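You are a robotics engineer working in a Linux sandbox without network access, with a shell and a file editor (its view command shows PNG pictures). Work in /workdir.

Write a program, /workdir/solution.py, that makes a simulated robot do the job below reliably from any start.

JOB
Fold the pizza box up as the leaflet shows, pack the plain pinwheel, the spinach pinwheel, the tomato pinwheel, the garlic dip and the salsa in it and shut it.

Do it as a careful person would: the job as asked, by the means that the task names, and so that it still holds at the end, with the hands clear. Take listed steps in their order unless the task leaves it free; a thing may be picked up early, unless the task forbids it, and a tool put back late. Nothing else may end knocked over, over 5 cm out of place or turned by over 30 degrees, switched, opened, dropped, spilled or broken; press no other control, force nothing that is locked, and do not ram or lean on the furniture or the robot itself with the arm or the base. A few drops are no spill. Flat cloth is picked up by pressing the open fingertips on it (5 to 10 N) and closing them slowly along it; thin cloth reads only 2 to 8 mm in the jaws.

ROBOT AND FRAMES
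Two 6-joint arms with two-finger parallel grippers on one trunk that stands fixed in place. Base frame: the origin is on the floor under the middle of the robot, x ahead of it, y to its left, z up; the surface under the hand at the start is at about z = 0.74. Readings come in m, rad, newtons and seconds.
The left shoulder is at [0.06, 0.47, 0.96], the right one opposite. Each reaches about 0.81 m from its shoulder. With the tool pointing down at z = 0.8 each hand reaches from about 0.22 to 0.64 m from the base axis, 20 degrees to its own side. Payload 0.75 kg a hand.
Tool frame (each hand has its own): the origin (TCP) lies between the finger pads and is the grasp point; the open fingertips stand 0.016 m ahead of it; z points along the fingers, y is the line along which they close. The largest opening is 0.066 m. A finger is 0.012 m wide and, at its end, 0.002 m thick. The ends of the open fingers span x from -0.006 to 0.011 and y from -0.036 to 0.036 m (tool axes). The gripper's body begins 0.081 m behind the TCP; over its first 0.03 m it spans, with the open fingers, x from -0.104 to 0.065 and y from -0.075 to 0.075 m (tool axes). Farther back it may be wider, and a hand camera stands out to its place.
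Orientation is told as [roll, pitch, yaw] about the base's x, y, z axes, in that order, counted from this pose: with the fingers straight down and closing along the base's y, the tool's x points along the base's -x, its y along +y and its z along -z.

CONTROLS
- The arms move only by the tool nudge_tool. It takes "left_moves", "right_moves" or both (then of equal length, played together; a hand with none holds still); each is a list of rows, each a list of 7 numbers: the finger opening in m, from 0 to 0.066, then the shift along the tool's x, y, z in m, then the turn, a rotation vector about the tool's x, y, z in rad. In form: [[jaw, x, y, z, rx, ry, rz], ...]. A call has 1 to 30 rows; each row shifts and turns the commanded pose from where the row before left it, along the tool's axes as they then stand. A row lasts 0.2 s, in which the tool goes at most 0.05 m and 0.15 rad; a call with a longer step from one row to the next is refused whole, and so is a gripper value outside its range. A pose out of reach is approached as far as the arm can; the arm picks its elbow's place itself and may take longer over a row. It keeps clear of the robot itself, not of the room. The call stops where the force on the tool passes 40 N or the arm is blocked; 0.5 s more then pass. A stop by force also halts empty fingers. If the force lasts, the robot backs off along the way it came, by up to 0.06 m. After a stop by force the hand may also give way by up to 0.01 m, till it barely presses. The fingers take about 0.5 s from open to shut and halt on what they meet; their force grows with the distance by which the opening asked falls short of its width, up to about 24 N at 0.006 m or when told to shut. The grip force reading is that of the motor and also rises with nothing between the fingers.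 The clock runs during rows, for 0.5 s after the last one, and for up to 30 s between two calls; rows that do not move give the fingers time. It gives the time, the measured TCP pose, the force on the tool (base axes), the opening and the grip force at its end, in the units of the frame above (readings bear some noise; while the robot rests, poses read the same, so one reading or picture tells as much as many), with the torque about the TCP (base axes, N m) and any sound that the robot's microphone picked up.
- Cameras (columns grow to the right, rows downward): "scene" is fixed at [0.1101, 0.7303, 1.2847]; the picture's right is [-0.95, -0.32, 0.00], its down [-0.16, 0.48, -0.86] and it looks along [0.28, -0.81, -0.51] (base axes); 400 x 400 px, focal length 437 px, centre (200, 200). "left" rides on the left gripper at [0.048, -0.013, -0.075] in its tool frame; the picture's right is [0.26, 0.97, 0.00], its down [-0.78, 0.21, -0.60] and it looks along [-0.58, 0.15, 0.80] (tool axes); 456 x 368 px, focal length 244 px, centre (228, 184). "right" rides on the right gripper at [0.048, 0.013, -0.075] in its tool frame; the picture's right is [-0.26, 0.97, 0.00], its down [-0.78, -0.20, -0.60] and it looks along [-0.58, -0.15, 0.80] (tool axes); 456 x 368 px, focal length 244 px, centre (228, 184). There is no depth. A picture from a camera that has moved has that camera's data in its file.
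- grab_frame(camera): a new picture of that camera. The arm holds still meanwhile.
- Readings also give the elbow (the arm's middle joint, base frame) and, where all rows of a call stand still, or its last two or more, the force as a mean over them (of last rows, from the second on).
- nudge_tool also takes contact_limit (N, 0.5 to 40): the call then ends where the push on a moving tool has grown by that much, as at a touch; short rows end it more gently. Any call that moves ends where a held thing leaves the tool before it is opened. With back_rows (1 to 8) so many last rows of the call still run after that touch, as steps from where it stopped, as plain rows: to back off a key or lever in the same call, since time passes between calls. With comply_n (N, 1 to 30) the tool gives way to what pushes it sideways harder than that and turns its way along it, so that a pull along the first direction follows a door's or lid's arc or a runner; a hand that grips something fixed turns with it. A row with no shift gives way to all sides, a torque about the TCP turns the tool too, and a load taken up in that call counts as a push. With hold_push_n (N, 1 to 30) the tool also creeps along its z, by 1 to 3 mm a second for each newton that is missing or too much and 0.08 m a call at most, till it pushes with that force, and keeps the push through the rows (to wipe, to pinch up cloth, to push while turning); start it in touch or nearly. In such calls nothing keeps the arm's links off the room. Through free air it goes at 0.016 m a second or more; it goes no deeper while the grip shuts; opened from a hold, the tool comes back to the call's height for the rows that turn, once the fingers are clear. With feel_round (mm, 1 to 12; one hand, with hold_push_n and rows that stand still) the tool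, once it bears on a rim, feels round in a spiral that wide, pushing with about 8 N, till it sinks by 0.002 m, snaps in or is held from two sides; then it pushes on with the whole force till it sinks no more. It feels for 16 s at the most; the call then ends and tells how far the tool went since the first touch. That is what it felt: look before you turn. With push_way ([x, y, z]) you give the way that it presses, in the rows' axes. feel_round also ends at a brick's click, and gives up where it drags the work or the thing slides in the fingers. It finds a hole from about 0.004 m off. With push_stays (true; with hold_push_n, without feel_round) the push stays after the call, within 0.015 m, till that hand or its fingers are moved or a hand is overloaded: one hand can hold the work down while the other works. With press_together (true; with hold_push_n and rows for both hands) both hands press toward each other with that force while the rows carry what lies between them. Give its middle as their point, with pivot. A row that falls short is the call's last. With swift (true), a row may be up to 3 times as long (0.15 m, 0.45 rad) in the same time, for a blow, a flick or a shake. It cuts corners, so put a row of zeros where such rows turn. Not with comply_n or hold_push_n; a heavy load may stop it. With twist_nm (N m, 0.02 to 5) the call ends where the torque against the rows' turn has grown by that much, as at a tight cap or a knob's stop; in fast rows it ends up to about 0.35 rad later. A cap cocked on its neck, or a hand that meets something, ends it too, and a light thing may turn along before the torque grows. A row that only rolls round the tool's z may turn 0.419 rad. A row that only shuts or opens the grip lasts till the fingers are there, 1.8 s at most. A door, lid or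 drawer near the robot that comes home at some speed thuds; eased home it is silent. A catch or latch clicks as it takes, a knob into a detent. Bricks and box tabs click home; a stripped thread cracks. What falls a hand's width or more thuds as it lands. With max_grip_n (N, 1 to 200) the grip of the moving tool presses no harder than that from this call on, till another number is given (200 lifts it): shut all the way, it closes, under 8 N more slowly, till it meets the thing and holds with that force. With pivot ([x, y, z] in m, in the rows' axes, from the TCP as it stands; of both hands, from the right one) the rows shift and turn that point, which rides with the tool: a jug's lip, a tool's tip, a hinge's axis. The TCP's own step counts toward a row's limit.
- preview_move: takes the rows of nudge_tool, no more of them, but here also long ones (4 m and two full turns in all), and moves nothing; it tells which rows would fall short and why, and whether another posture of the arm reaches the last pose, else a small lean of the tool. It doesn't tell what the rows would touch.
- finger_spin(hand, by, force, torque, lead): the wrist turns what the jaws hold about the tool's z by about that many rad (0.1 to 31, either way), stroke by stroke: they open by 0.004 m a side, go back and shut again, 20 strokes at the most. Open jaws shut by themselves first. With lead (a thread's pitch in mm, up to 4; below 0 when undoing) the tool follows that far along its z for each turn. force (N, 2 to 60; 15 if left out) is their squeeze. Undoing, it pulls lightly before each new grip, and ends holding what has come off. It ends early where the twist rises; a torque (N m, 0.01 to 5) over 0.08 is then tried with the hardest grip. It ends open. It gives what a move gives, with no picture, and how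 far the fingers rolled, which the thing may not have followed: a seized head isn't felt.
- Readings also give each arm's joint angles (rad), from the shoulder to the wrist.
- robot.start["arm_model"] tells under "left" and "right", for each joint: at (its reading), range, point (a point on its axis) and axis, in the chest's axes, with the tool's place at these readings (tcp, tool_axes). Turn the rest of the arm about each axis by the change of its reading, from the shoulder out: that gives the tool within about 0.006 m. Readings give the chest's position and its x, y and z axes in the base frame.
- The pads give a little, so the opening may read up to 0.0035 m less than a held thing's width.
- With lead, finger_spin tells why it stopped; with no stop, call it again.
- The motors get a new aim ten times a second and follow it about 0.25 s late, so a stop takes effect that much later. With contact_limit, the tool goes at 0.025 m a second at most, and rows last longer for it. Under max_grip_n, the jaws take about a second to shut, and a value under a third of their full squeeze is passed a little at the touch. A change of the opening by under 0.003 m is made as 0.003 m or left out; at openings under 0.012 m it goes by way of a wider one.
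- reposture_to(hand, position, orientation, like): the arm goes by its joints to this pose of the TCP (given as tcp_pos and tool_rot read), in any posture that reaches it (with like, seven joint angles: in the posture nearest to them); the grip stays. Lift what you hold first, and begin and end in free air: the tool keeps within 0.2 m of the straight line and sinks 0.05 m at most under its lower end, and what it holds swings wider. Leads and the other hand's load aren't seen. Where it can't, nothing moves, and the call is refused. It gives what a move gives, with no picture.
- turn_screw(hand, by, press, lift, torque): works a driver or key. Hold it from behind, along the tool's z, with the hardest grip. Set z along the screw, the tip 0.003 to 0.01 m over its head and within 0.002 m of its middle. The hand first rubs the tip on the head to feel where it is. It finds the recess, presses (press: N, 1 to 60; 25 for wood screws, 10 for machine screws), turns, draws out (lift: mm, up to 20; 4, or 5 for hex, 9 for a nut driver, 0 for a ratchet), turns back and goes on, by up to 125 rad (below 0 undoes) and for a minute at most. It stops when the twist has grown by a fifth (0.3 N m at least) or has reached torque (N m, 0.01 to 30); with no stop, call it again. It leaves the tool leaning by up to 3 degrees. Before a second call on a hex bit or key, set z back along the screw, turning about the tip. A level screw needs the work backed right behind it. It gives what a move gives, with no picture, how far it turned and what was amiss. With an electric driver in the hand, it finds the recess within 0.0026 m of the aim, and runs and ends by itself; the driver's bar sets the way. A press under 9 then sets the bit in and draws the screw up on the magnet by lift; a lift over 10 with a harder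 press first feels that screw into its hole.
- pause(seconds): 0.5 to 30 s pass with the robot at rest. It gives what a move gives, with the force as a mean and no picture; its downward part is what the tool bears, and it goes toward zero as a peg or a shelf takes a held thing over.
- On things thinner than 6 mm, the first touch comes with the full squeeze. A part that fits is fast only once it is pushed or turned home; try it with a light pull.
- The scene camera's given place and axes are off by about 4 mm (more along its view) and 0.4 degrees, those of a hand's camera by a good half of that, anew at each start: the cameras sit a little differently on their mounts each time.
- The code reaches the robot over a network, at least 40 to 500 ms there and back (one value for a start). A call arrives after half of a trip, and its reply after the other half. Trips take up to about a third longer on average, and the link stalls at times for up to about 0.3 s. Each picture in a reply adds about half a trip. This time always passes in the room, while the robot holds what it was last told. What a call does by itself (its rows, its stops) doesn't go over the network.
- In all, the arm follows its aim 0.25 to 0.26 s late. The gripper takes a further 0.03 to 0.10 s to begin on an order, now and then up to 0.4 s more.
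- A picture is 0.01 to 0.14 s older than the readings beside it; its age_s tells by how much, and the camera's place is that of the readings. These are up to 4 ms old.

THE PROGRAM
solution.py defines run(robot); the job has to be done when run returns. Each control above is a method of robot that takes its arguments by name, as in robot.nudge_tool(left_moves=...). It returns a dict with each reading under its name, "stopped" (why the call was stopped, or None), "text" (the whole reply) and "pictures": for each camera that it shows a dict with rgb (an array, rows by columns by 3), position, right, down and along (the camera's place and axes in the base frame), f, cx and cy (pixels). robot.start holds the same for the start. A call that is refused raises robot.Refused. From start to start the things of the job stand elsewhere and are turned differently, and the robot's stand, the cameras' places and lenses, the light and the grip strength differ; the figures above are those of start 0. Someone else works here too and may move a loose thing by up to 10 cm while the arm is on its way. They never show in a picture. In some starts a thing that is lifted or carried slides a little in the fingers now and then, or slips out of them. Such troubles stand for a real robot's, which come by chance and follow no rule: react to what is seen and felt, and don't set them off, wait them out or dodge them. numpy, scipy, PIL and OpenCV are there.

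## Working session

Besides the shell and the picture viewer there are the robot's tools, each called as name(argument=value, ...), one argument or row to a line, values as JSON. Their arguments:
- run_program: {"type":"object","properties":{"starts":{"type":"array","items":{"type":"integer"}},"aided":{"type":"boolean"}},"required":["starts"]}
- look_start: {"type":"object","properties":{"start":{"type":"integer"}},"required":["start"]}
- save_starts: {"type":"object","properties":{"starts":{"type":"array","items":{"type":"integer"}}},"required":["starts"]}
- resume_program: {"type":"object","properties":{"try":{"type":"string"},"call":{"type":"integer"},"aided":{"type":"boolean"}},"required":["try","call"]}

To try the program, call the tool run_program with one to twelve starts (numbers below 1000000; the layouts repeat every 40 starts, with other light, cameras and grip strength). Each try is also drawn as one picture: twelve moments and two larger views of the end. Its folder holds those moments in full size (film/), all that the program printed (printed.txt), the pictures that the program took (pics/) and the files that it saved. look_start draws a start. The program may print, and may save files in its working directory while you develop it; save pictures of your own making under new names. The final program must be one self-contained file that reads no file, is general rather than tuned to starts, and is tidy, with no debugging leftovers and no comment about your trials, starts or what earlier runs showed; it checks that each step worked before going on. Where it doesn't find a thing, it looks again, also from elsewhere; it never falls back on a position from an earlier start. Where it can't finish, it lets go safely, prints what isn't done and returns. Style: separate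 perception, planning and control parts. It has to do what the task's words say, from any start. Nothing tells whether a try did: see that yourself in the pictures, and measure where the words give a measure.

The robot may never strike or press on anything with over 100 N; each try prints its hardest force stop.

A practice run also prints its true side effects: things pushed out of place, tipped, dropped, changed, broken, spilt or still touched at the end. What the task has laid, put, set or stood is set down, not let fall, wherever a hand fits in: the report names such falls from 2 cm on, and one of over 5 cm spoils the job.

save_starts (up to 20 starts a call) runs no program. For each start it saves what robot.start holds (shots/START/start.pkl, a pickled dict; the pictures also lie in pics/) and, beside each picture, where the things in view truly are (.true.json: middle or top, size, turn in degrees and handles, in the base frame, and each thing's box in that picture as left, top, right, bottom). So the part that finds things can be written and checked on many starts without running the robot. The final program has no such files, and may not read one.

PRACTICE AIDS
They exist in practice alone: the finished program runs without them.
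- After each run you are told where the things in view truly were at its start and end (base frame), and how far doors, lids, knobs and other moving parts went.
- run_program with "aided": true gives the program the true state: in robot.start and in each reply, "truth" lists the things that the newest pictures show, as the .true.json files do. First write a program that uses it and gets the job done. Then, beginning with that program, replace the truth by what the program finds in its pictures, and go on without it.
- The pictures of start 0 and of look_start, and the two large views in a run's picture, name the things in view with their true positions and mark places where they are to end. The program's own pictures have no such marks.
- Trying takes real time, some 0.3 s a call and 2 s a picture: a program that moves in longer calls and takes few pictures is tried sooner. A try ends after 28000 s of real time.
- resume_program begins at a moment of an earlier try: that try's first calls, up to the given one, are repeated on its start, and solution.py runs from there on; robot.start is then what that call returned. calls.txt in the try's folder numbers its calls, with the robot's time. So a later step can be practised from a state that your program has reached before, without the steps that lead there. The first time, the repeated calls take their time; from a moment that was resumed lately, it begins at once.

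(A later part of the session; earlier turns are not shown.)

View /workdir/tmp/m.png

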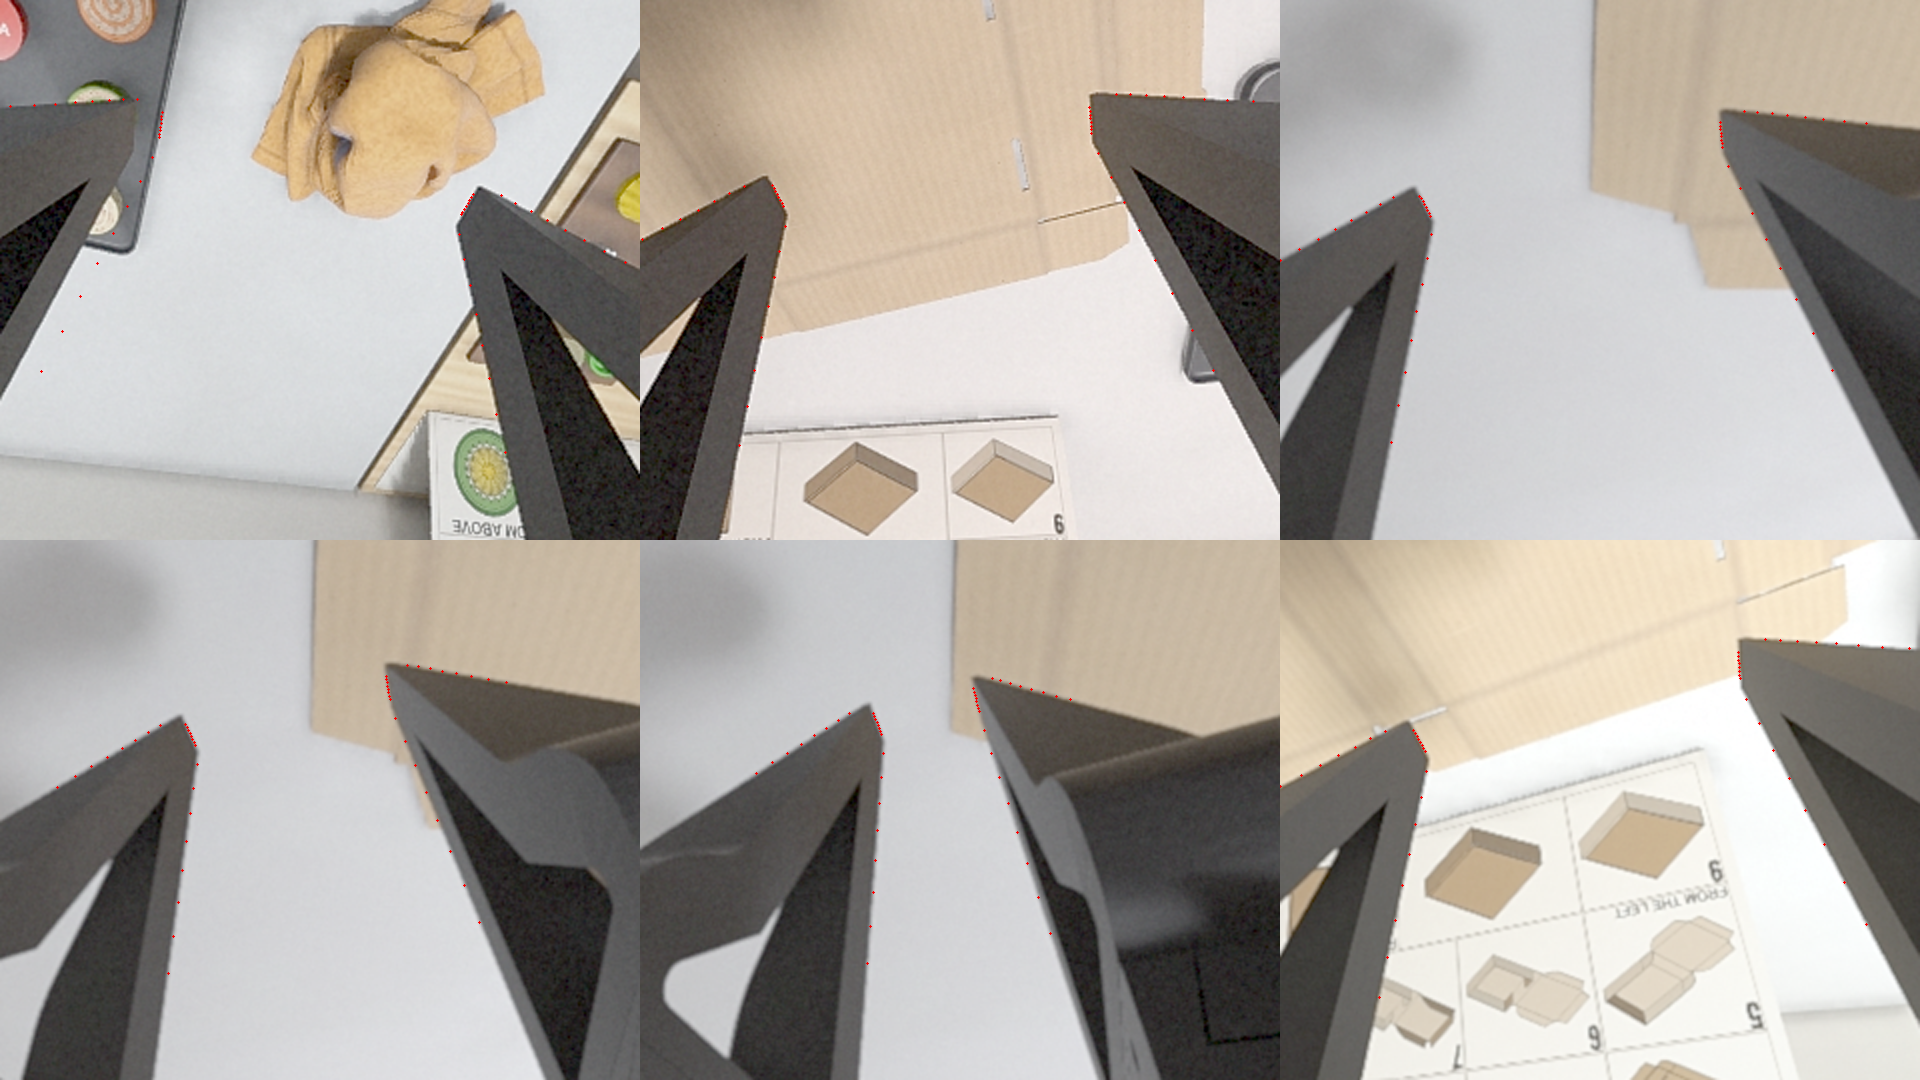

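```bash
cd /workdir; ls; cat src/a_model.py
```

```text
__pycache__
dev
pics
runs
shots
solution.py
src
start0
tmp
"""Fold a pizza box from its flat blank, pack five things in it and shut it.

Parts of this file: models (arm, gripper, box), perception, control, planning, and the job.
Poses are 4 x 4 matrices in metres; a hand's pose is that of the point midway between its
fingertips. Places on the box are given in millimetres and angles in degrees.
"""
import itertools

import cv2
import numpy as np
from scipy.ndimage import gaussian_filter, map_coordinates
from scipy.spatial.transform import Rotation

# ======================================================================================
# MODELS
# ======================================================================================

MM = 0.001
TABLE = 0.74
X, Y, Z = np.eye(3)


def pose(rotation=np.eye(3), position=(0, 0, 0)):
    T = np.eye(4)
    T[:3, :3], T[:3, 3] = rotation, position
    return T


def shift(x=0.0, y=0.0, z=0.0):
    """A translation given in millimetres."""
    return pose(position=np.array([x, y, z]) * MM)


def spin(vector):
    """The rotation matrix of a rotation vector."""
    angle = np.linalg.norm(vector)
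    if angle < 1e-12:
        return np.eye(3)
    x, y, z = np.asarray(vector) / angle
    K = np.array([[0, -z, y], [z, 0, -x], [-y, x, 0]])
    return np.eye(3) + np.sin(angle) * K + (1 - np.cos(angle)) * K @ K


def turn(axis, degrees):
    return pose(spin(axis * np.radians(degrees)))


def rotation_vector(R):
    return Rotation.from_matrix(R[:3, :3]).as_rotvec()


def inverse(T):
    return pose(T[:3, :3].T, -T[:3, :3].T @ T[:3, 3])


def apply(T, points):
    return np.asarray(points) @ T[:3, :3].T + T[:3, 3]


def blend(A, B, k):
    return pose(A[:3, :3] @ spin(k * rotation_vector(A[:3, :3].T @ B[:3, :3])),
                A[:3, 3] + k * (B[:3, 3] - A[:3, 3]))


def steps(first, last, most):
    """Values from just after `first` to `last`, at most `most` apart."""
    return np.linspace(first, last, max(1, int(np.ceil(abs(last - first) / most))) + 1)[1:]


# ---- the arms ------------------------------------------------------------------------

SIGN = {"left": -1, "right": 1}
SHOULDER = {"left": np.array([0.06, 0.47, 0.96]), "right": np.array([0.06, -0.47, 0.96])}
UPPER_ARM, FOREARM, HAND = np.array([0.05955, 0.0, 0.3]), 0.3, 0.2157
JOINT_RANGE = np.array([[-3.05, -1.815, 0.035, -3.05, -1.83, -3.05], [3.05, 1.222, 3.107, 3.05, 2.2, 3.05]])
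WRIST_TO_TOOL = np.array([[0, 0, 1], [0, 1, 0], [-1, 0, 0.0]])
DOWN = pose(np.diag([-1.0, 1.0, -1.0]))
TIP_TO_TCP = shift(z=-16)
OPEN = 66.0


def arm_chain(hand, q):
    """The hand's pose, the joints' axes and a point on each axis."""
    s, shoulder = SIGN[hand], SHOULDER[hand]
    waist = spin(Z * s * q[0])
    elbow = shoulder + waist @ spin(Y * q[1]) @ UPPER_ARM
    fore = waist @ spin(Y * (q[1] + q[2] - np.pi / 2))
    wrist = elbow + fore[:, 0] * FOREARM
    rolled = fore @ spin(X * s * q[3])
    last = rolled @ spin(Y * q[4]) @ spin(X * s * q[5])
    axes = np.array([s * Z, waist[:, 1], waist[:, 1], s * fore[:, 0], rolled[:, 1], s * last[:, 0]])
    points = np.array([shoulder, shoulder, elbow, elbow, wrist, wrist])
    return pose(last @ WRIST_TO_TOOL, wrist + last[:, 0] * HAND), axes, points


def arm_joints(hand, T):
    """The joint angles for a hand pose, elbow up; None if it is too far."""
    s = SIGN[hand]
    w = T[:3, 3] - T[:3, 2] * HAND - SHOULDER[hand]
    upper, far = np.linalg.norm(UPPER_ARM), np.linalg.norm(w)
    if not 0.02 < far < upper + FOREARM - 1e-4:
        return None
    yaw, bend = np.arctan2(w[1], w[0]), np.arctan2(UPPER_ARM[0], UPPER_ARM[2])
    lift = np.arccos((upper ** 2 + far ** 2 - FOREARM ** 2) / (2 * upper * far))
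    q1 = np.pi / 2 - np.arcsin(w[2] / far) - lift - bend
    q2 = np.pi + bend - np.arccos((upper ** 2 + FOREARM ** 2 - far ** 2) / (2 * upper * FOREARM))
    M = (spin(Z * yaw) @ spin(Y * (q1 + q2 - np.pi / 2))).T @ T[:3, :3] @ WRIST_TO_TOOL.T
    return np.array([s * yaw, q1, q2, s * np.arctan2(M[1, 0], -M[2, 0]),
                     np.arccos(np.clip(M[0, 0], -1, 1)), s * np.arctan2(M[0, 1], M[0, 2])])


def gravity_torques(hand, q):
    T, axes, points = arm_chain(hand, q)
    torque = np.zeros(6)
    for mass, centre, joints in ((0.8, (points[1] + points[2]) / 2, 2), (0.6, (points[2] + points[4]) / 2, 4),
                                 (0.8, points[4] + T[:3, 2] * 0.08, 6)):
        lever = centre - points[:joints]
        torque[:joints] += 9.81 * mass * (axes[:joints, 1] * lever[:, 0] - axes[:joints, 0] * lever[:, 1])
    return torque


# ---- the box -------------------------------------------------------------------------
# The blank's own frame lies in the middle of the floor, halfway through the card:
# u points to the far side, v to the front wall.

CARD = 2.6
SIDES = {"far": 1, "near": -1}


class Panel:
    """A stiff piece of the blank. Its frame sits on its crease: x runs out over the panel,
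    y along the crease, and z out of the face that ends up inside the box."""

    def __init__(self, parent, crease, heading, outline):
        self.parent = parent
        self.flat = shift(*crease) @ turn(Z, heading)
        self.outline = apply(inverse(self.flat), np.c_[outline, np.zeros(len(outline))] * MM)
        x, y = self.outline[:, 0], self.outline[:, 1]
        if (x * np.roll(y, -1) - y * np.roll(x, -1)).sum() < 0:
            self.outline = self.outline[::-1]


def _panels():
    def both(half):
        return half + [(-u, v) for u, v in half[::-1]]

    panels = {
        "floor": Panel(None, (0, 0), 0, both([(96.5, -101.6), (96.5, 101.6)])),
        "front wall": Panel("floor", (0, 101.6), 90, both([(98, 101.6), (98, 150.5)])),
        "wall top": Panel("front wall", (0, 150.5), 90, both([(96, 150.5), (96, 157.4)])),
        "inner wall": Panel("wall top", (0, 157.4), 90, both(
            [(94.5, 157.4), (92, 203), (71, 203), (68, 206), (37, 206), (34, 203)])),
        "back wall": Panel("floor", (0, -101.6), -90, both([(96.5, -101.6), (96.5, -150.5)])),
        "lid": Panel("back wall", (0, -150.5), -90, both([(92.5, -150.5), (92.5, -343)])),
        "flap": Panel("lid", (0, -343), -90, both([(86, -343), (75, -383)])),
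    }
    for side, s in SIDES.items():
        def sided(points):
            return [(s * u, v) for u, v in points]

        panels[side + " side"] = Panel("floor", (s * 96.5, 0), 90 - 90 * s, sided(
            [(96.5, -98.2), (145.5, -98.2), (145.5, 98.2), (96.5, 98.2)]))
        panels[side + " front ear"] = Panel(side + " side", (s * 122, 98.2), 90, sided(
            [(100.5, 98.2), (143.5, 98.2), (143.5, 138), (134, 156.5), (100.5, 156.5)]))
        panels[side + " back ear"] = Panel(side + " side", (s * 122, -98.2), -90, sided(
            [(100.5, -98.2), (143.5, -98.2), (143.5, -136), (134, -153.5), (100.5, -153.5)]))
        panels[side + " wing"] = Panel("lid", (s * 92.5, -250), 90 - 90 * s, sided(
            [(92.5, -157), (103, -162), (113, -172), (122, -185), (130.5, -201), (130.5, -322), (92.5, -337)]))
    return panels


PANELS = _panels()
CREASES = list(PANELS)[1:]


def lineage(name):
    """A panel and the panels that carry it."""
    return [name] + lineage(PANELS[name].parent) if name else []


class Box:
    """The place of the box's floor and the angles of its creases."""

    def __init__(self, floor, angles):
        self.floor, self.angles = floor, dict(angles)

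    def bent(self, angles):
        return Box(self.floor, {**self.angles, **angles})

    def placed(self, floor):
        return Box(floor, self.angles)

    def frames(self):
        frames = {"floor": self.floor}
        for name in CREASES:
            panel = PANELS[name]
            frames[name] = (frames[panel.parent] @ inverse(PANELS[panel.parent].flat) @ panel.flat
                            @ turn(Y, -self.angles[name]))
        return frames

    def frame(self, name):
        return self.frames()[name]


def on_table(x, y, yaw):
    return pose(spin(Z * yaw), (x, y, TABLE + CARD * MM / 2))
```

```bash
cd /workdir; cat dev/ctl.py; cat dev/two.py; cat dev/e11.py; cat dev/build.sh; cat dev/shots.py; cat dev/mont.py
```

```text
import pickle
LOG=[]
def save(): pickle.dump(LOG,open('log.pkl','wb'))
def rotvec(R): return Rot.from_matrix(R).as_rotvec()
def expm(v): return Rot.from_rotvec(v).as_matrix()
KP=np.array([43,265,227,10.4,37,10.4])
def grav(h,q):
    p,R,ax,pts=fk(h,q,True); t=np.zeros(6)
    for m,c,n in [(0.8,(pts[1]+pts[2])/2,2),(0.6,(pts[2]+pts[4])/2,4),(0.8,pts[4]+R[:,2]*0.08,6)]:
        t[:n]+=(ax[:n]*np.cross(c-pts[:n],[0,0,-9.81*m])).sum(1)
    return t
def servo(h,q):
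    G=grav(h,q)
    return (np.array([-.6,0,0,1,1.3,-1.3])+G*[0,3.2,3,16,12,0])*1e-3,(np.array([6,3,8.5,3,3,6])+abs(G)*[0,1.6,0,0,0,0])*1e-3
CAL={9:(np.radians([0.15,-0.93,0.07,0.94,-1.25,2.34]),np.array([-6.99,-4.9,-7.2])*1e-3,np.radians(-.3)),
     3:(np.radians([1.56,-0.14,0.24,-3.14,-2.87,-2.28]),np.array([-5.97,-2.81,-0.78])*1e-3,np.radians(-.47))}
class Arm:
    def __init__(s,robot,hand,cal=None):
        s.robot,s.hand=robot,hand
        s.off,s.base=np.zeros(6),np.zeros(3)
        if cal:
            s.off,b,z=CAL[cal]; s.off=s.off+[z,0,0,0,0,0]; c=np.array([.35,-.2,0]); P0=np.array([.06,-.47,0]); s.base=rz(z)@(P0+b-c)+c-P0
        s.read(robot.start)
        s.cp,s.cR=fk(hand,s.q); s.jaw=min(0.066,s.width); s.tp,s.tR=s.p,s.R; s.tq=s.q; s.dir=np.zeros(6); s.F=np.zeros(3)
    def read(s,r):
        h=s.hand; s.r=r
        q=ik(h,np.array(r[h+'_tcp_pos']),rpy2R(r[h+'_tool_rot'])); q0=q6(r,h)
        s.q=q if q is not None and abs(q-q0).max()<.004 else q0
        s.p,s.R=fk(h,s.q+s.off); s.p=s.p+s.base
        s.f=np.array(r[h+'_force']); s.width=r[h+'_width']; s.gf=r[h+'_gripper_force']
        for k in r:
            if 'reach' in k or 'sound' in k or 'hear' in k or 'short' in k: print('   !!',k,r[k])
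    def solve(s,p,R):
        q=ik(s.hand,p-s.base,R)
        if q is None: raise RuntimeError(f'unreachable {p}')
        return q-s.off
    def log(s,kind):
        LOG.append(dict(kind=kind,hand=s.hand,cp=s.cp.copy(),cR=s.cR.copy(),tp=s.tp,tR=s.tR,p=s.p,R=s.R,jaw=s.jaw,r={k:v for k,v in s.r.items() if k not in('pictures','text','arm_model')}))
    def jump(s,p,R):
        p=np.array(p,float); q=s.solve(p,R); cp,cR=fk(s.hand,q-servo(s.hand,q)[0])
        s.read(s.robot.reposture_to(hand=s.hand,position=[float(x) for x in cp],orientation=[float(x) for x in R2rpy(cR)]))
        s.cp,s.cR,s.tp,s.tR,s.tq=cp,cR,p,R,q; s.log('jump')
    def rows(s,way,step=0.03,turn=0.11):
        rows=[]
        for w in way:
            p,R,jaw=w[:3]; F=np.array(w[3],float) if len(w)>3 else np.zeros(3)
            p=np.array(p,float); dp=p-s.tp; dr=rotvec(s.tR.T@R)
            n=max(1,int(np.ceil(max(np.linalg.norm(dp)/step,np.linalg.norm(dr)/turn))))
            for i in range(1,n+1):
                k=i/n; q=s.solve(s.tp+dp*k,s.tR@expm(dr*k)); s.dir=np.clip(s.dir+(q-s.tq)/0.001,-1,1); s.tq=q
                b,wd=servo(s.hand,q); cp,cR=fk(s.hand,q-b+wd*s.dir+jac(s.hand,q)[:3].T@(s.F+(F-s.F)*k)/KP)
                m=int(np.ceil(max(np.linalg.norm(cp-s.cp)/.049,np.linalg.norm(rotvec(s.cR.T@cR))/.148,1e-9))); d=(cp-s.cp)/m; t=rotvec(s.cR.T@cR)/m
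                for _ in range(m):
                    rows.append([float(np.clip(s.jaw+(jaw-s.jaw)*k,0,0.066))]+[float(x) for x in s.cR.T@d]+[float(x) for x in t]); s.cR=s.cR@expm(t)
                s.cp,s.cR=cp,cR
            s.tp,s.tR,s.jaw,s.F=p,R,jaw,F
        return rows
    def path(s,way,step=0.03,turn=0.11,**kw):
        rows=s.rows(way,step,turn)
        for i in range(0,len(rows),30):
            s.read(s.robot.nudge_tool(**{s.hand+'_moves':rows[i:i+30]},**kw))
            if s.r['stopped'] or any('reach' in k for k in s.r):
                print('STOP',(s.r['stopped'] or '')[:90]); s.cp,s.cR=fk(s.hand,s.q); s.tp,s.tR,s.tq=s.p,s.R,s.q; s.F=np.zeros(3); break
        s.log('path')
    def move(s,p=None,R=None,jaw=None,F=(0,0,0),**kw):
        s.path([(s.tp if p is None else p,s.tR if R is None else R,s.jaw if jaw is None else jaw,F)],**kw)
    def shot(s,cam=None,tag=''):
        r=s.robot.grab_frame(camera=cam or s.hand); c=r['pictures'][cam or s.hand]
        LOG.append(dict(kind='shot',tag=tag,hand=s.hand,cam=cam or s.hand,pic=c,q=s.q.copy(),p=s.p.copy(),R=s.R.copy(),width=s.width,truth=r.get('truth'),f=s.f.copy()))
        s.r=dict(s.r,truth=r.get('truth'))
        return c,r.get('truth')
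def truthbox(T):
    for t in T:
        if t['name']=='pizza box': return np.array(t['centre']),np.radians(t['yaw']+180)
SHORT={'front wall':'FW','right side':'RS','left side':'LS','right front ear':'RFE','left front ear':'LFE','wall top':'WT','inner wall':'IW','back wall':'BW','right back ear':'RBE','left back ear':'LBE','lid':'LID','lid flap':'FLAP','left lid wing':'LW','right lid wing':'RW'}
def state(T):
    o=''
    for t in T or []:
        if t['name']=='pizza box': o="box %.0f %.0f %.0f %.0fd "%(*(np.array(t['centre'])*1e3),t['yaw']%360-180)+(f"tilt{t['tilt']} " if t['tilt'] else '')+o
        elif 'now' in t and abs(t['now'])>=1: o+=f"{SHORT.get(t['name'][10:],t['name'])}={t['now']:.1f} "
    return o
LOCAL={'pizza box':(0,0),'pizza box front wall':(0,101.5),'pizza box back wall':(0,-101.5),'pizza box left side':(96.5,0),'pizza box right side':(-96.5,0)}
class Box:
    def __init__(s,T): s.yaw=None; s.up(T)
    def up(s,T):
        d={t['name']:t for t in T or []}
        P=[];Q=[]
        for n,l in LOCAL.items():
            if n in d: P.append(np.array(l)*1e-3);Q.append(d[n].get('pivot',d[n]['centre'])[:2])
        if 'pizza box' not in d: return
        P,Q=np.array(P),np.array(Q); y0=np.radians(d['pizza box']['yaw']+180)
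        a=(P-P.mean(0))@rz(y0)[:2,:2].T;b=Q-Q.mean(0)
        s.yaw=y0+np.clip((a[:,0]*b[:,1]-a[:,1]*b[:,0]).sum()/((a*b).sum()+.004),-.009,.009); s.B=rz(s.yaw)
        s.c=np.r_[Q.mean(0)-s.B[:2,:2]@P.mean(0),0.74]
    def W(s,u,v,z): return s.c+s.B@np.array([u,v,z])*1e-3
    def L(s,p): return s.B.T@(p-s.c)*1e3
def report(A,X,tag,pic=False):
    if pic: A.shot(tag=tag)
    Y=Box(A.r['truth']) if any(t['name']=='pizza box' for t in A.r['truth']) else X
    tips=[Y.L(A.p+A.R@[0,sg*A.width/2,0.016]) for sg in((-1,1) if A.width>.001 else (1,))]
    print(tag,'w%.1f g%.1f'%(A.width*1e3,A.gf),' '.join('(%.1f %.1f %.1f)'%tuple(t) for t in tips),'f %.0f %.0f %.0f'%tuple(A.f),state(A.r.get('truth')))
def toward(hand,p,lean,roll=0):
    """tool leaning by `lean` deg with its body toward the shoulder, jaws level"""
    d=p-np.array([.06,.47*(1 if hand=='left' else -1),0]); az=np.arctan2(d[1],d[0])
    return rz(az)@ry(-np.radians(lean))@rz(np.radians(roll))@R0
def hold(Lf,p,lean,P=22,w=.066):
    R=toward(Lf.hand,p,lean); tip=R@[0,0,.016]
    Lf.move(jaw=w); Lf.jump(p-tip+[0,0,.07],R); z=.02
    while True:
        Lf.move(p-tip+[0,0,z],step=.015)
        if Lf.p[2]-Lf.tp[2]>.005 or z<-.05: break
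        z-=.01
    Lf.tp=np.r_[Lf.tp[:2],Lf.p[2]]
    Lf.move(F=(0,0,-P/2)); Lf.move(F=(0,0,-P)); print('hold',np.round(Lf.p+tip-p,4),Lf.f)
def ang(A,name):
    return ([t['now'] for t in A.r['truth'] if t['name']=='pizza box '+name]+[np.nan])[0]
def run(robot):
    A=Arm(robot,'right',9); Lf=Arm(robot,'left'); X=Box(robot.start['truth'])
    Lf.jump([0.25,0.7,1.05],R0)
    rep=lambda t,p=False: report(A,X,t,p)
    def lift(name,pt,out,P,g,tops,flip=1,l0=-2.6):
        print('trial',P,g,l0); F=np.array([0,0,-P]); w0=.066
        def pose(z,lean,w):
            R=X.B@rz(np.radians(out))@ry(-np.radians(lean))@rz(flip*np.pi/2)@R0
            return X.W(pt[0],pt[1],z)-R@[0,flip*w/2,0.016],R
        A.move(jaw=w0); A.jump(*pose(60,l0,w0)); A.shot(); X.up(A.r['truth'])
        A.path([(*pose(15,l0,w0),w0),(*pose(8,l0,w0),w0),(*pose(2.7,l0,w0),w0),(*pose(2.7,l0,w0),w0,F/2),(*pose(2.7,l0,w0),w0,F)],step=.02)
        for top in tops:
            A.move(*pose(2.7,l0,w0-.004),jaw=0,F=F,max_grip_n=g)
            w=A.width; o='%.1f:'%ang(A,name); a=1
            while ang(A,name)<top:
                A.move(*pose(2.7,a,w),F=F*(1-a/90)); o+=' %.1f/%.0f/%.0f'%(ang(A,name),A.gf,A.width*1e3)
                if A.width<w-.01: break
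                a+=max(.7,min(4,(top-ang(A,name))/1.6))
            print(o)
            if A.width<w-.01: break
            A.move(*pose(2.7,0,w),F=F); A.move(*pose(2.7,0,w0),jaw=w0,F=F); A.move(*pose(2.7,l0,w0),F=F)
        A.move(*pose(2.7,0,A.width),jaw=A.width+.003)
        A.move(*pose(70,0,.066),jaw=.066); rep('end')
        return ang(A,name)
    try:
        A.jump(X.W(0,-100,200),R0); A.shot()
        lift('left side',(85,-20),0,26,9,(7,11,13,16,25))
        lift('left side',(85,-20),0,26,6,(7,11,13,16,25))
        lift('left lid wing',(72,-260),0,26,9,(7,11,13,16,25))
    finally: save()
#!/bin/bash
# build.sh exp.py : kin + ctl + exp -> solution.py
cd /workdir; { sed '/^if __name__/,$d' dev/kin.py; cat dev/ctl.py; for f in "$@"; do sed '/^if __name__/,$d' $f | grep -v '#dev$'; done; } > solution.py; python3 -m py_compile solution.py
import sys,pickle
from PIL import Image, ImageDraw
# shots.py run cols scale [indices or tags]  -> tmp/m.png
run,cols,sc=sys.argv[1],int(sys.argv[2]),float(sys.argv[3])
S=[l for l in pickle.load(open(f'runs/{run}/log.pkl','rb')) if l['kind']=='shot']
ix=[int(a) for a in sys.argv[4:]] or range(len(S))
w,h=int(456*sc),int(368*sc)
W=Image.new('RGB',(w*cols,h*((len(ix)+cols-1)//cols)))
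for k,i in enumerate(ix):
    im=Image.fromarray(S[i]['pic']['rgb'])
    if S[i]['cam']=='scene': im=im.crop((0,77,400,400))
    im=im.resize((w,h),Image.LANCZOS); ImageDraw.Draw(im).text((2,2),f"{i} {S[i]['tag']}",fill=(0,255,0))
    W.paste(im,((k%cols)*w,(k//cols)*h))
W.save('tmp/m.png')
import sys
from PIL import Image, ImageDraw
# mont.py out cols scale files...
out,cols,sc=sys.argv[1],int(sys.argv[2]),float(sys.argv[3]); fs=sys.argv[4:]
ims=[Image.open(f).convert('RGB') for f in fs]
ims=[i.resize((int(i.width*sc),int(i.height*sc)),Image.LANCZOS) for i in ims]
w=max(i.width for i in ims);h=max(i.height for i in ims)
W=Image.new('RGB',(w*cols,h*((len(ims)+cols-1)//cols)))
for k,i in enumerate(ims):
    ImageDraw.Draw(i).text((2,2),fs[k].split('/')[-1][:-4],fill=(255,255,0))
    W.paste(i,((k%cols)*w,(k//cols)*h))
W.save(out)
```

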